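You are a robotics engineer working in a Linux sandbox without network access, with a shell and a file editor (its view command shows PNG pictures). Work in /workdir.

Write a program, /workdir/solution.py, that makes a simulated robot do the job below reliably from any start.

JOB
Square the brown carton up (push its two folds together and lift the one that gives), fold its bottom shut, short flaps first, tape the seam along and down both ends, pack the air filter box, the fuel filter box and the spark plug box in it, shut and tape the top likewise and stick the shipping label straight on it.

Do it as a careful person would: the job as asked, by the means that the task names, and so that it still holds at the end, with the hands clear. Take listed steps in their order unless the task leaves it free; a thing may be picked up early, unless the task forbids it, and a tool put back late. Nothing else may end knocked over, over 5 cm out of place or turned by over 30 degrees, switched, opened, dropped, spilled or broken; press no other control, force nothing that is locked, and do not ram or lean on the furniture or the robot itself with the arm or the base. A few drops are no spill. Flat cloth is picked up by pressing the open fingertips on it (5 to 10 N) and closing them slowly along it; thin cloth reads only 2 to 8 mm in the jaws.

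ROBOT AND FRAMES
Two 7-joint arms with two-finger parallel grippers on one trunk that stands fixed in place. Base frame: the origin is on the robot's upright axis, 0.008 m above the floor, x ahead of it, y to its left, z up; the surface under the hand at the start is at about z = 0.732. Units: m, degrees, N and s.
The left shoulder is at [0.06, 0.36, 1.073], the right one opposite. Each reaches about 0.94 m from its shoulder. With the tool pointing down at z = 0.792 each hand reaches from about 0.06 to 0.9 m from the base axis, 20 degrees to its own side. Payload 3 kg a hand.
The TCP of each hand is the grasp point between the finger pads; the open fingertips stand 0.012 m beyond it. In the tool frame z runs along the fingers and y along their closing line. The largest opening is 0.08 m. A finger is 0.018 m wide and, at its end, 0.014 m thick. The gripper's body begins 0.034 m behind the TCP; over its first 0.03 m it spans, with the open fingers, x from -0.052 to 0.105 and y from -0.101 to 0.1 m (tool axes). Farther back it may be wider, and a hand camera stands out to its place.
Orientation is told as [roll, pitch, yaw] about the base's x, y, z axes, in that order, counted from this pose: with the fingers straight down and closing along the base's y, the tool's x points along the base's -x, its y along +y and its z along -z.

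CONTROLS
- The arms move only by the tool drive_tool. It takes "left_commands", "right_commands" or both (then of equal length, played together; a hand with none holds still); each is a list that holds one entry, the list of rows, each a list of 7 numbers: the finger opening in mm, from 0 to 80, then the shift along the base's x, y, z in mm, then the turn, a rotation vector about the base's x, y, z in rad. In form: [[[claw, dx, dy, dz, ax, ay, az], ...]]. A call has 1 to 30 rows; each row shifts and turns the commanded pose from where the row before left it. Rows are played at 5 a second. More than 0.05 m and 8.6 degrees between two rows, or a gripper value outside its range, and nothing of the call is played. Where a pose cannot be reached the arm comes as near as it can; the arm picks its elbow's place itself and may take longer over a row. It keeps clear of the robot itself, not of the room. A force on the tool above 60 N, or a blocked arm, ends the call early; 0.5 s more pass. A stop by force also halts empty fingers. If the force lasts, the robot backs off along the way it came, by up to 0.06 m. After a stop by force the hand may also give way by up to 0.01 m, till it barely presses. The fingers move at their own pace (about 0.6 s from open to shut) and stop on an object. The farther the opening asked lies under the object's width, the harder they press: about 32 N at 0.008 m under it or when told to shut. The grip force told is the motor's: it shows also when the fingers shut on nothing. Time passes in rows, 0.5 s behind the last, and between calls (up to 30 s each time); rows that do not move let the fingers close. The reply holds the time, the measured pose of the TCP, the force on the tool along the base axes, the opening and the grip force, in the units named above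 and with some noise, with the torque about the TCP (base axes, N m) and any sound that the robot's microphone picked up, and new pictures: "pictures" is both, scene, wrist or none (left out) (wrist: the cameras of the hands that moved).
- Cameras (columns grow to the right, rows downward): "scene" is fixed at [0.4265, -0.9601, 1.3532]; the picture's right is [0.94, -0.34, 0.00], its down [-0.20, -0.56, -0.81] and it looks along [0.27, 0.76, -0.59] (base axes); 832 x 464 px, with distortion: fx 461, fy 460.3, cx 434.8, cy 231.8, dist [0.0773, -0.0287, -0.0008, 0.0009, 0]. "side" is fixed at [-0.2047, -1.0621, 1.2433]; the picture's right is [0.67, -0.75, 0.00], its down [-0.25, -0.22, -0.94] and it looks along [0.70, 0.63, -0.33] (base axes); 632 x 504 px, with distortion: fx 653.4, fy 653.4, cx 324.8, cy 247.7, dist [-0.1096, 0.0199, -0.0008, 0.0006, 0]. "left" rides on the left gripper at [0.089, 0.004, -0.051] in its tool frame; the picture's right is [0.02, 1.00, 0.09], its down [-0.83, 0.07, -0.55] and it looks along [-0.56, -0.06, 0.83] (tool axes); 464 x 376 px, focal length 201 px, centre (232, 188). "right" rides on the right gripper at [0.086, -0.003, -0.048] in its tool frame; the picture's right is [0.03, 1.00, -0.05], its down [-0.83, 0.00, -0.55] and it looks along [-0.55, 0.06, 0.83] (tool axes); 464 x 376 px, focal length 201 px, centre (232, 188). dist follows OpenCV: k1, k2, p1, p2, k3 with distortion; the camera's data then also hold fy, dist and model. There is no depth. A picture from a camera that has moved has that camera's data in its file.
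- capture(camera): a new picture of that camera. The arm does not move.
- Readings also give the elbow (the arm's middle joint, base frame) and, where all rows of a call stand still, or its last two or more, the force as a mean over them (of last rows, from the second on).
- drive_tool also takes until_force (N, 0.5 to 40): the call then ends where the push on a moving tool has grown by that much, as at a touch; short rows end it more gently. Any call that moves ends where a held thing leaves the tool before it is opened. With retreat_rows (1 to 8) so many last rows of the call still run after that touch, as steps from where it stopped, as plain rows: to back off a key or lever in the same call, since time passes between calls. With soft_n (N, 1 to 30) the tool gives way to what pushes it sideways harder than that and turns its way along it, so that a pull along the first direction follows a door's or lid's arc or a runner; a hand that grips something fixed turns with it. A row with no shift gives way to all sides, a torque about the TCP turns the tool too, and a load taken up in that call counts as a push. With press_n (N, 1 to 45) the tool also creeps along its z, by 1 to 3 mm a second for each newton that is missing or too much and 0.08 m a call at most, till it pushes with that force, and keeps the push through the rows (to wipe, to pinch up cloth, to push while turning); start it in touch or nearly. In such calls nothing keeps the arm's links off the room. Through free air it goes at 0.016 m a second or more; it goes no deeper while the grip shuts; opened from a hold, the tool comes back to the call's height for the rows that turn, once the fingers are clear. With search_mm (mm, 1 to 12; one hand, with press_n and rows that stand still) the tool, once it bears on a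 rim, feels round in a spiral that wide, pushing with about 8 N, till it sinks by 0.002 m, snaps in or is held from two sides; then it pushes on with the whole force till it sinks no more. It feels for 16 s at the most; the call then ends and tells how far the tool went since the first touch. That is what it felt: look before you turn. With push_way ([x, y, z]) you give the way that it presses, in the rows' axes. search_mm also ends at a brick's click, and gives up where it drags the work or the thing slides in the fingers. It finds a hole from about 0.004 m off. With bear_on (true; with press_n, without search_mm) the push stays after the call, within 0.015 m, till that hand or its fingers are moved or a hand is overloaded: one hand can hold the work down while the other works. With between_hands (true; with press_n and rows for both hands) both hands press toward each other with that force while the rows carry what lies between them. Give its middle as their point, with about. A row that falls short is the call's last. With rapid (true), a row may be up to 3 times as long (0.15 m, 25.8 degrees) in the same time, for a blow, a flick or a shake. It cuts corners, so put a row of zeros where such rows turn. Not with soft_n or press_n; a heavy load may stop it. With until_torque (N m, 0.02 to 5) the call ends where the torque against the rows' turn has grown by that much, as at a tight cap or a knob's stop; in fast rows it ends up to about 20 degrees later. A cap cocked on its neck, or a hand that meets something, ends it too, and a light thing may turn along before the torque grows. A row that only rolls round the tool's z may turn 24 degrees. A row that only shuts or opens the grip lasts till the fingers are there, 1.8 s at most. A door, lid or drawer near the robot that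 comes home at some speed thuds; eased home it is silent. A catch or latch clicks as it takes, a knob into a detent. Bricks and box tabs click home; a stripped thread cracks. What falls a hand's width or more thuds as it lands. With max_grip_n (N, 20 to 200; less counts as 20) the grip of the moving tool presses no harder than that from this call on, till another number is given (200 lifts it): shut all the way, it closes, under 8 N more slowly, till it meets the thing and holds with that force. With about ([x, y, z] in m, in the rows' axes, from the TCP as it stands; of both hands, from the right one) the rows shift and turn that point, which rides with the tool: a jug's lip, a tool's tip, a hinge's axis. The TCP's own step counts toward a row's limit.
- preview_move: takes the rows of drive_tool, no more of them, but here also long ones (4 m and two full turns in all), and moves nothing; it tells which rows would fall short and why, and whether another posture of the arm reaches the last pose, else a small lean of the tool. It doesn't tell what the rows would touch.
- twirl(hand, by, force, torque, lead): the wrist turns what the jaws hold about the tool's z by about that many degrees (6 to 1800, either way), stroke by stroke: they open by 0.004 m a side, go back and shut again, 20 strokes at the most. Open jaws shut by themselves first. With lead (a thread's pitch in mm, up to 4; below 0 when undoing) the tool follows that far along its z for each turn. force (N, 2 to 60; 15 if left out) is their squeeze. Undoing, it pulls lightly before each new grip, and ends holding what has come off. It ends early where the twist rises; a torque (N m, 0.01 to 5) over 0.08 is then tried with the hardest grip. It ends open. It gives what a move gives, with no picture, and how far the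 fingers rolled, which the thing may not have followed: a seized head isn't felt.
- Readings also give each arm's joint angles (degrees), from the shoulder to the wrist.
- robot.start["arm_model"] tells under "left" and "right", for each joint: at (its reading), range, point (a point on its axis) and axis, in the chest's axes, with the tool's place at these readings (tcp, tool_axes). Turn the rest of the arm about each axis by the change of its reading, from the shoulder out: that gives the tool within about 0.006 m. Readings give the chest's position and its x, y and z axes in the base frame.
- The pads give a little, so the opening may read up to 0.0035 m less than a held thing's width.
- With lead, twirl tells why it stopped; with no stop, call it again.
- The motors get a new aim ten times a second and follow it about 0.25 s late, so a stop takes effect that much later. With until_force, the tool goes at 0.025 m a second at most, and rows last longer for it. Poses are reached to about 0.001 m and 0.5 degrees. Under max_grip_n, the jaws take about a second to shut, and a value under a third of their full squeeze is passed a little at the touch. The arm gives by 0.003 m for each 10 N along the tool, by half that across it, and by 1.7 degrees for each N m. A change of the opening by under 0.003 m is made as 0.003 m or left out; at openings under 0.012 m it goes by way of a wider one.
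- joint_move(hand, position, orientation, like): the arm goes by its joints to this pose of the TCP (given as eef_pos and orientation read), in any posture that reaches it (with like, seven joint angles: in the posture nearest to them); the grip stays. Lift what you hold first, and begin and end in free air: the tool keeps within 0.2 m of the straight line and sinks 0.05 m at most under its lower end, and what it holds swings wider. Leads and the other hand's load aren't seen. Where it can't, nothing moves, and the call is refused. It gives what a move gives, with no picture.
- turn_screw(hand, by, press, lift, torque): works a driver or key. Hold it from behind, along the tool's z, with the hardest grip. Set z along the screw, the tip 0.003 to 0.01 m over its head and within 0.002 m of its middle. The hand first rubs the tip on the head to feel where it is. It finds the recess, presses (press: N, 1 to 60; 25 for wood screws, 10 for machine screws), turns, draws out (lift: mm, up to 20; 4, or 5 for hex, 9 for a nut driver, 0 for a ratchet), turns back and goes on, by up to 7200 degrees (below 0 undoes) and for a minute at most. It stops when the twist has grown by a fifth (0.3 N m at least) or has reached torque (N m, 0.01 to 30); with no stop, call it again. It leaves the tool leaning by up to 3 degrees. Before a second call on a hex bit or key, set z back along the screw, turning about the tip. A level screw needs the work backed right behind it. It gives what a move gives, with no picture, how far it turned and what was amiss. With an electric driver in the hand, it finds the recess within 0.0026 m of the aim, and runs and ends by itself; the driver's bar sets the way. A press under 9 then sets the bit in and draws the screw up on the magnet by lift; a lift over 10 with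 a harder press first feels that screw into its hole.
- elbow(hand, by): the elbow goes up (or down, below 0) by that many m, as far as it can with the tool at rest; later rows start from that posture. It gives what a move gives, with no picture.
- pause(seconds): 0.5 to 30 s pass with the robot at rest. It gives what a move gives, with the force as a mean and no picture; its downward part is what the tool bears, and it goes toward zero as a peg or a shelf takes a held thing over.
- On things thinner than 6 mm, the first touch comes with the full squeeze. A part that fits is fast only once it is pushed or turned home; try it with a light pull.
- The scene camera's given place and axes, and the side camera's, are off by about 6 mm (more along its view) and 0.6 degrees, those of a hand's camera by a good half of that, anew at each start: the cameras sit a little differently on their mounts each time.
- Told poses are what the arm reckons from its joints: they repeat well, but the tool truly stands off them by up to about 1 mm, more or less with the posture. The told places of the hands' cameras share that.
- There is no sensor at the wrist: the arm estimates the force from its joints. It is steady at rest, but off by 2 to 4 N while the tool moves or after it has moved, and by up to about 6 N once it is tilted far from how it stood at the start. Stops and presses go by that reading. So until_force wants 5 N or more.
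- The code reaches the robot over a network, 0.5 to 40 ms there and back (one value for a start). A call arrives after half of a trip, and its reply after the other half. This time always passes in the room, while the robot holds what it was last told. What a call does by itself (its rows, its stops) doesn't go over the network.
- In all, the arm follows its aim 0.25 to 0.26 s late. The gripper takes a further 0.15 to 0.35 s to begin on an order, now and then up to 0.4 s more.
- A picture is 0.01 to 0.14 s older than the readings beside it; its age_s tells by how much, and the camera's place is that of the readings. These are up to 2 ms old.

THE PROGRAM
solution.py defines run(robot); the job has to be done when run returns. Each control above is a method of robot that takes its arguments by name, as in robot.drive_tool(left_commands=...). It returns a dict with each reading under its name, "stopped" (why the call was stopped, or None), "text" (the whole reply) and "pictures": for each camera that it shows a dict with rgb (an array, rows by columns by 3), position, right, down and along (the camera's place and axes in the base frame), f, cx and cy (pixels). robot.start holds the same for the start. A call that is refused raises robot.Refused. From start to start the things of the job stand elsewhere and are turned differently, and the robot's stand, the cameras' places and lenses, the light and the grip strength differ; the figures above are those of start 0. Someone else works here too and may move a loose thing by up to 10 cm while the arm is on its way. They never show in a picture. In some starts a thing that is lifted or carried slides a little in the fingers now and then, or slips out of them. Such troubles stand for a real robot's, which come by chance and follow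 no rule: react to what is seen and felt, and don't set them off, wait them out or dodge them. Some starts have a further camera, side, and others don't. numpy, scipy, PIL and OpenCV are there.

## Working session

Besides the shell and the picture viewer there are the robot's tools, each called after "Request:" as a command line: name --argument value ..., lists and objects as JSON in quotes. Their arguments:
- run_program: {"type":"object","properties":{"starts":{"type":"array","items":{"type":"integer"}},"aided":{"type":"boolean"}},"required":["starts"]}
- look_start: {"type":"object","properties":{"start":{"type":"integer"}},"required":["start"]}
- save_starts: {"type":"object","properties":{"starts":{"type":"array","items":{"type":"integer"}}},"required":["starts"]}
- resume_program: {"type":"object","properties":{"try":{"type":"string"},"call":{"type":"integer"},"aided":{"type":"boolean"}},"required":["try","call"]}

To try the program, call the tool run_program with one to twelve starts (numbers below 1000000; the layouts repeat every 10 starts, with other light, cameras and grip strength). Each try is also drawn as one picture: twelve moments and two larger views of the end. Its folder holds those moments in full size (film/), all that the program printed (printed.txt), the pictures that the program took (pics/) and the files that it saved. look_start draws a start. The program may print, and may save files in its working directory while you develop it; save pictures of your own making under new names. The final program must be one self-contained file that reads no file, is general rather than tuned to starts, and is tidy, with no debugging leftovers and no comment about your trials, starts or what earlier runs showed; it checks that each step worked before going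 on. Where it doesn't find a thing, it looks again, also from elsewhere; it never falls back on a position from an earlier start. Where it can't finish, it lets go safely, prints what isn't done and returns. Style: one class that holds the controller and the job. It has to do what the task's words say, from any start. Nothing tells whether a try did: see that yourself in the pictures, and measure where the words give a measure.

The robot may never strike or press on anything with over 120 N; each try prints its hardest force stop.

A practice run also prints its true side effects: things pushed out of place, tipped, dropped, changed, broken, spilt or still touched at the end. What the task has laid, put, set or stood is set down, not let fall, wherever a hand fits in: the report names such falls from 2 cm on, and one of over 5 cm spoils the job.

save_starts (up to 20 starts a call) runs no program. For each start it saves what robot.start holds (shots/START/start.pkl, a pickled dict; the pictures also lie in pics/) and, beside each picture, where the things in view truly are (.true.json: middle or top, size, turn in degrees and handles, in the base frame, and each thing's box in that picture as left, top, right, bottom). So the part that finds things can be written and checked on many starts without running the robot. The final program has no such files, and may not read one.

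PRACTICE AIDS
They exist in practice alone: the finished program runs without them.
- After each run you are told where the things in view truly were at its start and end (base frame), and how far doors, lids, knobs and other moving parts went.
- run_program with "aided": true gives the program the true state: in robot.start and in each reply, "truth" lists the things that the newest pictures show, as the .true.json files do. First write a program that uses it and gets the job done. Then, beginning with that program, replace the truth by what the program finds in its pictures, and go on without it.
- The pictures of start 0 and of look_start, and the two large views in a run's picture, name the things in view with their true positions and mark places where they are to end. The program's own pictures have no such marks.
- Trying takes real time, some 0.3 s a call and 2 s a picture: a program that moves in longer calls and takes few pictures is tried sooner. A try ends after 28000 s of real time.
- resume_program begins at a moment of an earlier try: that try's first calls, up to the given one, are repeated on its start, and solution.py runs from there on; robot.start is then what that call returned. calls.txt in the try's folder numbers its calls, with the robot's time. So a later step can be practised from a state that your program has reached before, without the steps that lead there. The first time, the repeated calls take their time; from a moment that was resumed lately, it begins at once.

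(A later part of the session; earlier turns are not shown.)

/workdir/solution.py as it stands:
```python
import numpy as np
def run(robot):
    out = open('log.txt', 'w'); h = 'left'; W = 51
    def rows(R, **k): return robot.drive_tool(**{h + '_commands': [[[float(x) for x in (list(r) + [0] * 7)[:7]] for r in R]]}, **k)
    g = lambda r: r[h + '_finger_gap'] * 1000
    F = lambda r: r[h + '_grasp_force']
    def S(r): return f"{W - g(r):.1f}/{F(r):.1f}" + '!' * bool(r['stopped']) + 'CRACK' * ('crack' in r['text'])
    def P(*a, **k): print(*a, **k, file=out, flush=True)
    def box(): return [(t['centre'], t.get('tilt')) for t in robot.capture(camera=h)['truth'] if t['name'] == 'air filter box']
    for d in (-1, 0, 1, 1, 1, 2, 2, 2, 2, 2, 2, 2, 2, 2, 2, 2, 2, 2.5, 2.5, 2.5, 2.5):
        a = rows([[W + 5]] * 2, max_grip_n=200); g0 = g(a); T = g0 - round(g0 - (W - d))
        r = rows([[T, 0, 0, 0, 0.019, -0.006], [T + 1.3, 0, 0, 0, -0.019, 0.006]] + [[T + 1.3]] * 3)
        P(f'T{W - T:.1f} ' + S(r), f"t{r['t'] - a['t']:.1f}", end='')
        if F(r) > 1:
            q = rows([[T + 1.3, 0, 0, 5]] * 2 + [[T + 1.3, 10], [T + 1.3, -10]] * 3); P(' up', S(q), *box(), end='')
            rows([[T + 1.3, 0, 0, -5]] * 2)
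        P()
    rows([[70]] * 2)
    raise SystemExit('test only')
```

```bash
cd /workdir && ls && wc -l src/*.py && cat build.sh
```

```text
__pycache__
build.sh
dev
gp.py
lg.sh
mk.sh
mont.py
pics
rp.py
runs
shots
sm.sh
solution.py
src
start0
summ.py
  226 src/a_base.py
  167 src/b_paths.py
  298 src/c_vision.py
  181 src/d_control.py
  234 src/e_seeing.py
  127 src/f_planning.py
  117 src/g_handling.py
  417 src/h_job.py
 1767 total
#!/bin/sh
# build.sh            -> clean solution.py
# build.sh FIRST LAST [RUN|-] [TRIES] [extra.py] -> with the dev harness
cd /workdir; cat src/*.py > solution.py
if [ -n "$1" ]; then
  R=""; [ -n "$3" ] && [ "$3" != "-" ] && R=$(basename $(ls -d runs/$3* | head -1))
  cat dev/harness.py $5 >> solution.py
  echo "FIRST, LAST, RESUME, TRIES, AT = $1, $2, '$R', ${4:-0}, ${AT:-0}" >> solution.py
  [ -n "$R" ] && python3 -c "import pickle;print('$R call',pickle.load(open('runs/$R/step$1.pkl','rb'))['n'])"
fi
python3 -m py_compile solution.py
```

```bash
cd /workdir && cat src/a_base.py src/b_paths.py src/d_control.py
```

```text
"""Erects a flat carton, tapes its bottom, packs three boxes, tapes its top and labels it."""
import contextlib
import itertools

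import cv2
import numpy as np
from scipy import ndimage, optimize
from scipy.spatial.transform import Rotation

X, Y, Z = np.eye(3)
LEVEL = np.array([1.0, 1.0, 0.0])
HANDS = ('left', 'right')
SIDE = {'left': 1, 'right': -1}
OTHER = {'left': 'right', 'right': 'left'}

# The robot. Spheres are (x, y, z, radius) in the frame of the tool or of the forearm.
TOOL_DOWN = np.diag([-1.0, 1.0, -1.0])
SHOULDER = {hand: np.array([0.06, 0.36 * SIDE[hand], 1.073]) for hand in HANDS}
UPPER_ARM, FOREARM, WRIST = np.array([[0.0825, 0, 0.316], [-0.0825, 0, 0.384], [-0.088, 0, 0.207]])
JOINT_LOW, JOINT_HIGH = np.radians([[-164, -99, -164, 26, -164, -33, -209], [164, 99, 164, 174, 164, 179, 119]])
TIP, TIP_HALF, TIP_THICK = 0.0117, 0.0087, 0.0125
HAND_SPHERES = np.array(
    [(0.002, y, z, 0.027) for y in (-0.078, -0.04, 0, 0.04, 0.078) for z in (-0.062, -0.095)]
    + [(-0.034, 0, -0.065, 0.024), (0.094, 0, -0.066, 0.02), (0.055, 0, -0.088, 0.012), (0, -0.055, -0.135, 0.03),
       (0, 0, -0.14, 0.046), (0, 0, -0.19, 0.048), (0, 0, -0.24, 0.05)])
FOREARM_SPHERES = np.array([(0, 0, 0, 0.056), (0, 0.085, 0, 0.05), (0, 0.085, -0.08, 0.04),
                            (0, 0.05, -0.17, 0.05), (0, 0, -0.25, 0.06), (0.08, 0, -0.38, 0.08)])

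# The carton: inside length and width, flap depth, card thickness, and creases from the middle.
LENGTH, WIDTH, FLAP, CARD = 0.22, 0.15, 0.075, 0.0034
LONG_CREASE, SHORT_CREASE = 0.0505, 0.047
END_WALL, SIDE_WALL = (LENGTH + CARD) / 2, (WIDTH + CARD) / 2
LID = LONG_CREASE + CARD / 2
ON_FLAPS, ON_SIDE, ON_END = LONG_CREASE + FLAP, WIDTH / 2 + CARD, LENGTH / 2 + CARD
TAPE_END, FLAT_ANGLE, QUARTER_TURN = 0.044, 2, 70

# The tape gun as it lies: from the table under the handle's middle, x toward the head and z up.
GUN_HEIGHT, ROLLER_RADIUS = 0.029, 0.012
GUN_ROLL, GUN_ROLLER = np.array([[0.1305, 0.0285, GUN_HEIGHT], [0.2342, -0.0328, GUN_HEIGHT]])

GOODS = {'spark plug box': np.array([0.085, 0.028, 0.028]),
         'air filter box': np.array([0.11, 0.055, 0.04]),
         'fuel filter box': np.array([0.07, 0.042, 0.04])}
THINGS = ('carton', 'gun', 'feeder', 'board', *GOODS)
STANCES = {'gun': (0, 1), 'spark plug box': (0, 2), 'air filter box': (0, 1, 2), 'fuel filter box': (0, 2)}
LABEL, FEEDER, LABEL_OVERHANG = np.array([0.114, 0.076, 0.0]), np.array([0.118, 0.12, 0.075]), 0.026


# ---------------------------------------------------------------- geometry
# A pose is (position, axes), a waypoint (position, axes, opening in mm), a box (middle, axes, half sizes).

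def unit(v):
    return np.asarray(v, float) / np.linalg.norm(v, axis=-1, keepdims=True)


def cos(degrees):
    return np.cos(np.radians(degrees))


def sin(degrees):
    return np.sin(np.radians(degrees))


def turn(axis, degrees):
    return Rotation.from_rotvec(unit(axis) * np.radians(degrees)).as_matrix()


def rotvec(axes):
    return Rotation.from_matrix(axes).as_rotvec()


def heading(v):
    return np.degrees(np.arctan2(v[1], v[0]))


def wrap(degrees, about=0.0, period=360.0):
    return (degrees - about + period / 2) % period - period / 2 + about


def aim(z, x):
    """Axes with the given z, and with x as near to the given one as can be."""
    z = unit(z)
    x = unit(x - z * (x @ z))
    return np.column_stack([x, np.cross(z, x), z])


def within(frame, thing):
    """A pose, waypoint or box that is told in a frame, told outside of it."""
    return (frame[0] + frame[1] @ thing[0], frame[1] @ thing[1], *thing[2:])


def inverse(pose):
    return -pose[1].T @ pose[0], pose[1].T


def placed(frame, paths):
    return {hand: [within(frame, point) for point in path] for hand, path in paths.items()}


def blend(a, b, share):
    swing = Rotation.from_rotvec(rotvec(b[1] @ a[1].T) * share).as_matrix()
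    return (a[0] + (b[0] - a[0]) * share, swing @ a[1], *b[2:])


def apart(a, b):
    """How far two poses differ, a turn counted by the way that it gives at a hand's length."""
    return np.hypot(np.linalg.norm(a[0] - b[0]), 0.1 * np.linalg.norm(rotvec(a[1] @ b[1].T)))


def shifted(point, by):
    return (point[0] + by, *point[1:])


def opened(point, opening):
    return point[0], point[1], opening


def filled(box, radius=0.012):
    """Spheres that stand for a box."""
    middle, axes, half = box
    inner = np.maximum(np.asarray(half) - radius, 0)
    grid = np.array(list(itertools.product(*[np.linspace(-h, h, int(np.ceil(h / 0.02)) + 1) for h in inner])))
    return np.column_stack([middle + grid @ axes.T, np.full(len(grid), radius * 1.2)])


def placed_spheres(frame, spheres):
    return np.column_stack([frame[0] + spheres[:, :3] @ frame[1].T, spheres[:, 3]])


def clearance(spheres, boxes):
    """The least distance between the spheres and the boxes."""
    least = 1.0
    for middle, axes, half in boxes:
        over = np.abs((spheres[..., :3] - middle) @ axes) - half
        distance = np.linalg.norm(np.maximum(over, 0), axis=-1) + np.minimum(over.max(-1), 0)
        least = min(least, (distance - spheres[..., 3]).min())
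    return least


def separation(spheres, others):
    """The least distance from each set of spheres to some other spheres."""
    spheres = spheres[..., None, :]
    return (np.linalg.norm(spheres[..., :3] - others[:, :3], axis=-1) - spheres[..., 3] - others[:, 3]).min((-1, -2))


# ---------------------------------------------------------------- kinematics

def joint_turn(angle, about):
    i, j = (about + 1) % 3, (about + 2) % 3
    axes = np.zeros(np.shape(angle) + (3, 3))
    axes[..., about, about] = 1
    axes[..., i, i] = axes[..., j, j] = np.cos(angle)
    axes[..., j, i] = np.sin(angle)
    axes[..., i, j] = -axes[..., j, i]
    return axes


def arm_frames(hand, joints):
    """The poses of the forearm, at the wrist, and of the tool."""
    q = np.moveaxis(joints * np.array([-SIDE[hand], 1] * 4)[:7], -1, 0)
    upper = joint_turn(q[0], 2) @ joint_turn(q[1], 1) @ joint_turn(q[2], 2)
    lower = upper @ joint_turn(q[3], 1)
    wrist = SHOULDER[hand] + upper @ UPPER_ARM + lower @ FOREARM
    forearm = lower @ joint_turn(q[4], 2)
    bent = forearm @ joint_turn(q[5], 1)
    return (wrist, forearm), (wrist + bent @ WRIST, bent @ joint_turn(q[6], 2))


def arm_spheres(hand, joints, opening=80, load=()):
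    """Spheres that stand for the forearm, the hand and its load, for each row of joints."""
    fingers = [(0, side * (opening / 2000 + y), z, r) for side in (-1, 1)
               for y, z, r in ((0.006, 0.002, 0.0095), (0.015, -0.022, 0.013))]
    parts = []
    for (place, axes), spheres in zip(arm_frames(hand, joints), (FOREARM_SPHERES, np.array([*HAND_SPHERES, *load, *fingers]))):
        middles = place[:, None] + spheres[:, :3] @ axes.transpose(0, 2, 1)
        parts.append(np.dstack([middles, np.broadcast_to(spheres[:, 3], middles.shape[:2])]))
    return np.concatenate(parts, axis=1)


def postures(hand, path, count=110):
    """For each pose, postures that are sampled along the last joint, and their strain (infinite if void)."""
    sense = -SIDE[hand]
    place = np.array([point[0] for point in path]) - SHOULDER[hand]
    q7 = np.tile(np.linspace(JOINT_LOW[6], JOINT_HIGH[6], count), 2)
    bent = np.array([point[1] for point in path])[:, None] @ joint_turn(-sense * q7, 2)
    reach = np.einsum('pnij,pi->pnj', bent, place) - WRIST
    a, b = np.linalg.norm(UPPER_ARM), np.linalg.norm(FOREARM)
    cos4 = ((reach ** 2).sum(-1) - a * a - b * b) / (2 * a * b)
    q4 = np.arccos(UPPER_ARM @ FOREARM / a / b) + np.arccos(np.clip(cos4, -1, 1))
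    arm = joint_turn(-q4, 1) @ UPPER_ARM + FOREARM
    sin5 = -reach[..., 1] / arm[..., 0]
    q5 = np.arcsin(np.clip(sin5, -1, 1))
    q5[:, count:] = np.pi - q5[:, count:]
    q6 = np.arctan2(arm[..., 0] * np.cos(q5), arm[..., 2]) - np.arctan2(reach[..., 0], reach[..., 2])
    upper = bent @ joint_turn(-q6, 1) @ joint_turn(-q5, 2) @ joint_turn(-q4, 1)
    flip = np.where(upper[..., 0, 2] - upper[..., 2, 0] >= 0, 1, -1)
    joints = np.stack([sense * np.arctan2(flip * upper[..., 1, 2], flip * upper[..., 0, 2]),
                       flip * np.arccos(np.clip(upper[..., 2, 2], -1, 1)),
                       sense * np.arctan2(flip * upper[..., 2, 1], -flip * upper[..., 2, 0]),
                       q4, sense * q5, q6, np.broadcast_to(q7, q6.shape)], -1)
    joints = wrap(joints, (JOINT_LOW + JOINT_HIGH) / 2, 2 * np.pi)
    margin = np.degrees(np.minimum(joints - JOINT_LOW, JOINT_HIGH - joints))
    strain = (np.maximum(1 - margin / 25, 0) ** 2).sum(-1) + 0.3 * upper[..., 2, 1] ** 2 + 0.02 * joints[..., 2] ** 2
    strain += 4 * np.maximum(0.2 - upper[..., 2, 2], 0)
    return joints, np.where((np.abs(cos4) < 1) & (np.abs(sin5) < 1) & (margin.min(-1) > 2), strain, np.inf)


def easiest(hand, path, count=110):
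    """The easiest posture for each pose by itself, and its strain."""
    joints, strain = postures(hand, path, count)
    best = (np.arange(len(path)), strain.argmin(1))
    return joints[best], strain[best]


def first_posture(hand, path, now, other_arm, inertia=0.01):
    """The posture at the first pose that keeps off the other arm and from which the rest of the path follows easily."""
    joints, strain = postures(hand, path, 220)
    layers = [(q[np.isfinite(s)], s[np.isfinite(s)]) for q, s in zip(joints, strain)]
    if not len(layers[0][0]):
        raise RuntimeError(f'a place is out of reach of the {hand} hand')
    later, cost = None, 0
    for q, s in reversed([layer for layer in layers if len(layer[0])]):
        cost = s if later is None else s + (cost + 0.3 * ((q[:, None] - later) ** 2).sum(-1)).min(1)
        later = q
    near = np.maximum(0.12 - separation(arm_spheres(hand, later)[:, :len(FOREARM_SPHERES)], other_arm), 0)
    return later[np.argmin(cost + (near / 0.1) ** 2 + inertia * ((later - now) ** 2).sum(-1))]


# ---------------------------------------------------------------- hand poses
# They are told in the carton's frame: on the table under its middle, x along its length and z up.
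# While it lies crosswise x points to the robot's right; once it stands lengthwise, away from the robot.

def at_fold(side, lean, x, z):
    """The fingertips' inner edge at a fold of the flat carton."""
    axes = aim(-cos(lean) * Z - side * sin(lean) * X, side * X)
    return x * X + z * Z - axes @ [-TIP_HALF, 0, TIP], axes, 50


def at_lifted_fold(angle, inward, down, lean=0):
    return at_fold(1, lean, LENGTH / 2 + WIDTH * cos(angle) - inward, CARD + WIDTH * sin(angle) - down)


def raising_paths(start):
    """Both folds are pushed together and the right one is lifted from an angle till the walls stand upright."""
    edge = -LENGTH / 2
    left = [at_fold(-1, 9, edge - 0.006, 0.0045), at_fold(-1, 9, edge + 0.003, 0.0035)]
    if start < 6:
        fold = LENGTH / 2 + WIDTH
        left.append(at_fold(-1, 9, edge + 0.008, 0.0035))
        right = [at_fold(1, 15, fold + 0.006, 0.007), at_fold(1, 15, fold - 0.003, 0.007), at_fold(1, 15, fold - 0.008, 0.013)]
    else:
        right = [at_lifted_fold(start, inward, 0.003, np.clip(25 - start / 2, 0, 15)) for inward in (-0.01, 0.003)]
    for angle in (6, 9, 12, 16, *range(20, 91, 5)):
        if angle > start:
            left.append(at_fold(-1, 9 if angle <= 20 else 15, edge + np.interp(angle, (20, 25, 66, 90), (6, 3, 3, -23)) / 1000, 0.0035))
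            right.append(at_lifted_fold(angle, np.interp(angle, (20, 25, 50, 55), (7, 4, 4, 2)) / 1000,
                                        np.interp(angle, (20, 55), (0.002, 0.007)), np.clip(25 - angle / 2, 0, 15)))
    return {'left': left, 'right': right}


def clamping_paths(axis, half, stages, slope=9):
    """The hands face each other along an axis that points to the right one. Stages: (middle, roll, gap)."""
    paths = {}
    for hand in HANDS:
        out = -SIDE[hand] * axis
        paths[hand] = []
        for middle, roll, gap in stages:
            axes = turn(axis, roll) @ aim(-cos(slope) * out - sin(slope) * Z, Z)
            paths[hand].append((middle + out * (half + gap) - axes @ [TIP_HALF, 0, TIP], axes, 60))
    return paths


def pinching_paths(rise, opening):
    """Each hand has the top edge of an upright long flap between its fingers."""
    return {hand: [(np.array([-SIDE[hand] * 0.07, SIDE[hand] * SIDE_WALL, 2 * ON_FLAPS - 0.012 + rise]),
                    aim(SIDE[hand] * sin(lean) * X - cos(lean) * Z, -SIDE[hand] * X), opening)]
            for hand, lean in (('left', 20), ('right', 5))}


def long_flap_paths(middle, stages):
    """The inner fingertips at (outward, up, lean) from the creases of the long flaps."""
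    paths = {hand: [] for hand in HANDS}
    for hand, (outward, up, lean) in itertools.product(HANDS, stages):
        out = SIDE[hand] * Y
        axes = aim(-cos(lean) * Z - sin(lean) * out, -X)
        tip = out * (SIDE_WALL + outward) + (middle + LONG_CREASE + up) * Z
        paths[hand].append((tip - TIP * axes[:, 2] + 0.04 * (cos(lean) * out - sin(lean) * Z), axes, 80))
    return paths


def pulling_out(angle, radius=0.05):
    return radius * sin(angle) - CARD / 2 * cos(angle), radius * cos(angle) + CARD / 2 * sin(angle), 20


def pushing_in(angle):
    lean = np.interp(angle, (20, 70), (45, 28))
    behind = TIP_THICK if angle < 90 - lean else 0
    radius = np.interp(angle, (-20, 10), (0.052, 0.04)) + behind
    return (CARD / 2 * cos(angle) - radius * sin(angle) + behind * cos(lean),
            CARD / 2 * sin(angle) + radius * cos(angle) - behind * sin(lean), lean)


def short_flap_paths(middle, stages):
    """Both fingertips of each hand on a short flap. Stages: (its angle, distance from its crease, gap)."""
    paths = {hand: [] for hand in HANDS}
    for (hand, leans), (angle, radius, gap) in itertools.product((('left', (25, 35, 20)), ('right', (-8, 5, 10))), stages):
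        out, lean = -SIDE[hand] * X, np.interp(angle, (0, 100, 160), leans)
        axes = aim(-cos(lean) * Z - sin(lean) * out, out)
        along, off = cos(angle) * Z - sin(angle) * out, cos(angle) * out + sin(angle) * Z
        touch = END_WALL * out + (middle + SHORT_CREASE) * Z + radius * along + (CARD / 2 + gap) * off
        edge = TIP_HALF * np.clip((angle + lean - 90) / 15, -1, 1)
        paths[hand].append((touch - axes @ [edge, 0, TIP], axes, 30))
    return paths


def on_lid(middle, x, y, rise, lean=0, opening=80):
    """The fingertips on the shut flaps; a leaning hand comes from the left."""
    axes = aim(-cos(lean) * Z - sin(lean) * Y, -Y if lean else -X)
    return np.array([x, y, middle + LID + TIP * cos(lean) + TIP_HALF * sin(lean) + rise]), axes, opening


def gun_at(middle, x, rise, slope):
    """The gun's pose with its roller at x and so far over the lid, its handle sloping up toward the robot."""
    ahead = cos(slope) * X - sin(slope) * Z
    axes = aim(-Y, ahead)
    return x * X + (middle + LID + rise) * Z - axes @ GUN_ROLLER, axes


def gun_grip(lean=8, tilt=0):
    """The tool's pose on the handle, in the gun's frame."""
    return 0.03 * X + GUN_HEIGHT * Z, turn(X, tilt) @ aim(sin(lean) * X - cos(lean) * Z, -X), 60 - abs(tilt) / 2


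def box_grip(size, way, lean=27):
    """The tool's pose on a box, in the frame at the middle of its base; the camera is toward way * x."""
    return (way * min(0.0006 * lean, size[0] / 2 - 0.014) * X + (size[2] - 0.004) * Z,
            aim(way * sin(lean) * X - cos(lean) * Z, way * X), min(1000 * size[1] + 22, 80))


def pressing(point, yaw, lean, opening):
    """The fingertips' lower edge on a point."""
    axes = turn(Z, yaw) @ aim(sin(lean) * X - cos(lean) * Z, X)
    return point - axes @ [-TIP_HALF * np.sign(lean), 0, TIP], axes, opening


def box_presses(half, way):
    """The ways to draw a box along by its top, as (hand, waypoint, reluctance); it is pressed toward its rear, lest it roll."""
    return [(hand, pressing(np.array([end * (half[0] - 0.014), -way[1] * (half[1] - 0.01), 2 * half[2]]), yaw, lean, 0), lean / 100 + abs(end) / 5)
            for hand in HANDS for end in (0, -1, 1) for yaw in range(0, 360, 15) for lean in (0, 20, 32)]


def settled(grip, tilt=0):
    """A grip once the thing has turned square to the jaws, and with the hand tilted from there."""
    closing = grip[1][:, 1] * np.sign(grip[1][1, 1])
    return grip[0], turn(X, tilt) @ Rotation.from_quat([*np.cross(closing, Y), 1 + closing[1]]).as_matrix() @ grip[1], grip[2]


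def label_grip(x, rise, pitch, opening, way):
    """The tool points along x and down, and its fingers close on the label's faces."""
    return x * X + rise * Z, aim(cos(pitch) * X - sin(pitch) * Z, way * Y), opening


def peeling_path(way):
    """In the label's frame: one finger goes under its free end, and it is lifted off its feeder."""
    edge = -LABEL[0] / 2
    return [label_grip(edge + x, FEEDER[2] + rise, 32, opening, way)
            for x, rise, opening in ((-0.03, 0.08, 46), (-0.02, 0.02, 46), (0.01, 0.02, 46), (0.01, 0.02, 0), (0.015, 0.06, 0), (0.015, 0.13, 0))]


def laying_path(way):
    """From the label's place on the lid: its hanging end comes down first and is laid flat."""
    return [label_grip(x, rise, 40, 0, way) for x, rise in ((-0.018, 0.13), (-0.018, 0.08), (-0.037, 0.055), (-0.047, 0.035))]


def pinning(hand, rise):
    """From the label's place on the lid: the shut fingertips on its far end."""
    return 0.04 * X + (TIP + 0.003 + rise) * Z, turn(X, -20 * SIDE[hand]) @ aim(-Z, X), 0


def packing_poses(name, hand, base, beside):
    """The poses of a box on its way down, for a hand that has its camera toward the box's x.

    The boxes lie crosswise and keep clear of the short flaps' swing: the slim one beside a stack of the others.
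    """
    if name == 'spark plug box':
        stages = [(0.103 * sin(tilt), base + 0.03 + tilt / 1200, tilt) for tilt in range(0, -29, -7)]
    else:
        stages = [(np.clip(beside, 0.003, 0.012), base + rise, -2) for rise in (0.04, 0)]
    return [(x * X + z * Z, turn(Y, -tilt) @ turn(Z, -90 * SIDE[hand])) for x, z, tilt in [(0, 0.18, 0), *stages]]


def joined(*many):
    return {hand: [point for paths in many for point in paths.get(hand, ())] for hand in HANDS}


class CartonPacker:
    """The controller and the job. A step that fails raises RuntimeError."""

    def __init__(self, robot):
        self.robot = robot
        self.reading = robot.start
        self.heard = ''
        self.aimed = {hand: (*self.pose(hand), 80) for hand in HANDS}
        self.mount = {hand: within(inverse(self.pose(hand)), camera_pose(robot.start['pictures'][hand])) for hand in HANDS}
        self.camera_error = {hand: np.zeros(6) for hand in HANDS}
        self.balance = {}
        self.held, self.squeezes = {}, {'gun': 0}
        self.table = 0.74
        self.table_edges = []
        self.frames, self.boxes, self.homes = {}, {}, {}
        self.forms = {'carton': [FLAT_ANGLE], 'gun': [], 'feeder': [], 'label': [], 'board': [], **{name: [1, 0] for name in GOODS}}
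        self.stances = dict.fromkeys(self.forms, 0)
        self.middle = 0
        self.flaws = []
        self.squaring_place = self.work_place = self.gun_rest = self.swept = None

    # ------------------------------------------------------------ readings

    def call(self, control, **arguments):
        try:
            reply = getattr(self.robot, control)(**arguments)
        except self.robot.Refused as refusal:
            raise RuntimeError(f'{control} was refused: {refusal}') from None
        if 'left_eef_pos' in reply:
            self.reading = reply
        self.heard += ' '.join(line for line in reply['text'].splitlines() if 'heard' in line)
        return reply

    def pose(self, hand):
        turned = Rotation.from_euler('xyz', self.reading[hand + '_orientation'], degrees=True)
        return np.array(self.reading[hand + '_eef_pos']), turned.as_matrix() @ TOOL_DOWN

    def joints(self, hand):
        return np.radians(self.reading[hand + '_joint angles'])

    def force(self, hand):
        return np.array(self.reading[hand + '_ft_force'])

    def torque(self, hand):
        return np.array(self.reading[hand + '_ft_torque'])

    def gap(self, hand):
        return self.reading[hand + '_finger_gap']

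    # ------------------------------------------------------------ motion

    def move(self, paths, step=0.04, swing=8.0, hold=0, slack=0.014, **options):
        """Takes the hands through their waypoints together. Returns whether a guard stopped them."""
        rows = {hand: [] for hand in paths}
        aimed = dict(self.aimed)
        for i in range(max(map(len, paths.values()))):
            goals = {hand: path[min(i, len(path) - 1)] for hand, path in paths.items()}
            legs = {hand: (goal[0] - aimed[hand][0], rotvec(goal[1] @ aimed[hand][1].T)) for hand, goal in goals.items()}
            count = int(np.ceil(max(max(np.linalg.norm(shift) / step, np.degrees(np.linalg.norm(spin)) / swing, 1)
                                    for shift, spin in legs.values()) - 1e-6))
            for hand, (shift, spin) in legs.items():
                aimed[hand] = (*goals[hand], aimed[hand][2])[:3]
                rows[hand] += [np.r_[aimed[hand][2], shift * 1000 / count, spin / count].tolist()] * count
        for hand in paths:
            rows[hand] += [[float(aimed[hand][2])] + [0.0] * 6] * hold
        self.aimed = aimed
        for first in range(0, len(rows[hand]), 30):
            reply = self.call('drive_tool', **{h + '_commands': [rows[h][first:first + 30]] for h in paths}, **options)
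            why = reply['stopped']
            for hand in HANDS:
                if why or hand + ' hand out of reach' in reply['text']:
                    self.aimed = {**self.aimed, hand: (*self.pose(hand), aimed[hand][2])}
            if why and 'left the tool' in why:
                self.lose_load()
                raise RuntimeError('it slipped out of the fingers')
            if why and 'until_force' in options and 'limit' not in why:
                return True
            if why:
                raise RuntimeError(why.split(' (the readings')[0])
        for hand in paths:
            if apart(self.aimed[hand], aimed[hand]) > slack:
                raise RuntimeError(f'the {hand} hand fell short of its aim')
        return False

    def lose_load(self):
        """What was held is taken to lie under the hand until it is found again."""
        for hand, (name, grip) in self.held.items():
            self.note(name, self.resting(name, place_of(within(self.pose(hand), inverse(grip)))))
        self.held = {}

    def nudge(self, hand, by, **options):
        return self.move({hand: [shifted(self.aimed[hand], by)]}, **options)

    def grip(self, hand, opening, force=200):
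        self.move({hand: [opened(self.aimed[hand], opening)]}, hold=2, max_grip_n=force)

    def obstacles(self, *left_out):
        return [box for name, boxes in self.boxes.items() if name not in left_out for box in boxes]

    def arm(self, hand, joints):
        """The spheres of an arm with what it holds, for each row of joints."""
        load = ()
        if hand in self.held:
            name, grip = self.held[hand]
            load = np.vstack([filled(within(inverse(grip), box)) for box in self.model(name, self.forms[name])[2]])
        return arm_spheres(hand, joints, self.aimed[hand][2], load)

    def raised(self, hand, pose, level):
        """The pose lifted to a level, and drawn toward the shoulder as far as reach asks."""
        if level <= pose[0][2]:
            return pose
        lifted = shifted(pose, (level - pose[0][2]) * Z)
        choices = [shifted(lifted, unit((SHOULDER[hand] - pose[0]) * LEVEL) * d) for d in np.arange(0, 0.13, 0.01)]
        return choices[np.argmax(np.isfinite(easiest(hand, choices)[1]))]

    def route(self, hand, path):
        """The lowest way to the start of a path that is clear, or else the clearest, and its distance from the other arm."""
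        now, other = self.joints(hand), self.arm(OTHER[hand], self.joints(OTHER[hand])[None])[0]
        obstacles = self.obstacles(*[name for name, _ in self.held.values()])
        wound = (now[6] - np.clip(now[6], JOINT_LOW[6] + 0.6, JOINT_HIGH[6] - 0.6)) * (hand not in self.held)
        start = within(self.aimed[hand], (0 * X, joint_turn(SIDE[hand] * wound, 2), self.aimed[hand][2]))

        def way(leave, arrive):
            up, over = self.raised(hand, start, leave), self.raised(hand, path[0], arrive)
            begin = now if leave <= self.aimed[hand][0][2] else first_posture(hand, [up], now, other, 10)
            joints = np.linspace(begin, first_posture(hand, [over] + path, now, other), 25)
            spheres, (places, axes) = self.arm(hand, joints), arm_frames(hand, joints)[1]
            if hand in self.held:
                sag = (np.linspace(up[0], over[0], 25) - places) * Z
                places, spheres[..., :3] = places + sag, spheres[..., :3] + sag[:, None]
            distance = separation(np.vstack([*spheres, spheres[-1] + np.r_[path[0][0] - over[0], 0]]), other)
            room = min(clearance(spheres, obstacles), (spheres[..., 2] - spheres[..., 3]).min() - self.table + 0.01)
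            return min(room, 0.025) + min(distance, 0.025), distance, up, list(zip(places, axes))[3:-1:3] + [over], joints[-1]

        levels, ways = self.table + np.r_[0, np.arange(0.12, 0.5, 0.04)], []
        for level in levels:
            ways.append(way(level, level))
            if ways[-1][0] == 0.05:
                break
        top = np.argmax([merit for merit, *_ in ways])
        lower = (way(*ends) for low in levels[:top] for ends in ((levels[top], low), (low, levels[top])) if hand in self.held)
        return next((choice for choice in lower if choice[0] >= ways[top][0]), ways[top])[1:]

    def travel(self, hand, path, beside=False):
        """Goes through free air to the start of a path. The other arm makes way, unless it is at work."""
        path = [(*path[i], self.aimed[hand][2])[:3] for i in np.unique(np.linspace(0, len(path) - 1, 5).astype(int))]
        distance, up, across, posture = self.route(hand, path)
        for aside in () if beside or OTHER[hand] in self.held else (0.42, 0.7):
            if distance < 0.05:
                self.retire(OTHER[hand], aside)
                distance, up, across, posture = self.route(hand, path)
        if up[0][2] > self.aimed[hand][0][2] + 0.001:
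            self.move({hand: [up]}, slack=0.06)
        if hand in self.held or apart(up, across[-1]) < 0.05 or not self.swing_to(hand, across[-1], posture):
            if distance < 0:
                raise RuntimeError('the arms are in each other\'s way')
            self.move({hand: across if apart(up, across[-1]) > 0.05 else across[-1:]}, step=0.025)
        if apart(self.aimed[hand], path[0]) > 0.0001 or self.aimed[hand][2] != path[0][2]:
            self.move({hand: [path[0]]})

    def swing_to(self, hand, pose, posture):
        angles = Rotation.from_matrix(pose[1] @ TOOL_DOWN).as_euler('xyz', degrees=True)
        try:
            reply = self.call('joint_move', hand=hand, position=pose[0].tolist(), orientation=angles.tolist(),
                              like=np.degrees(posture).tolist())
        except RuntimeError:
            return False
        self.aimed[hand] = opened(self.pose(hand) if reply['stopped'] else pose, self.aimed[hand][2])
        if reply['stopped']:
            raise RuntimeError(reply['stopped'])
        return True

    def travel_both(self, paths):
        self.travel('left', paths['left'])
        self.travel('right', paths['right'], beside=True)
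        self.confirm_carton()

    def retire(self, hand, aside=0.42):
        self.travel(hand, [(np.array([0.45, aside * SIDE[hand], 1.04]), TOOL_DOWN, 80)], beside=True)
```

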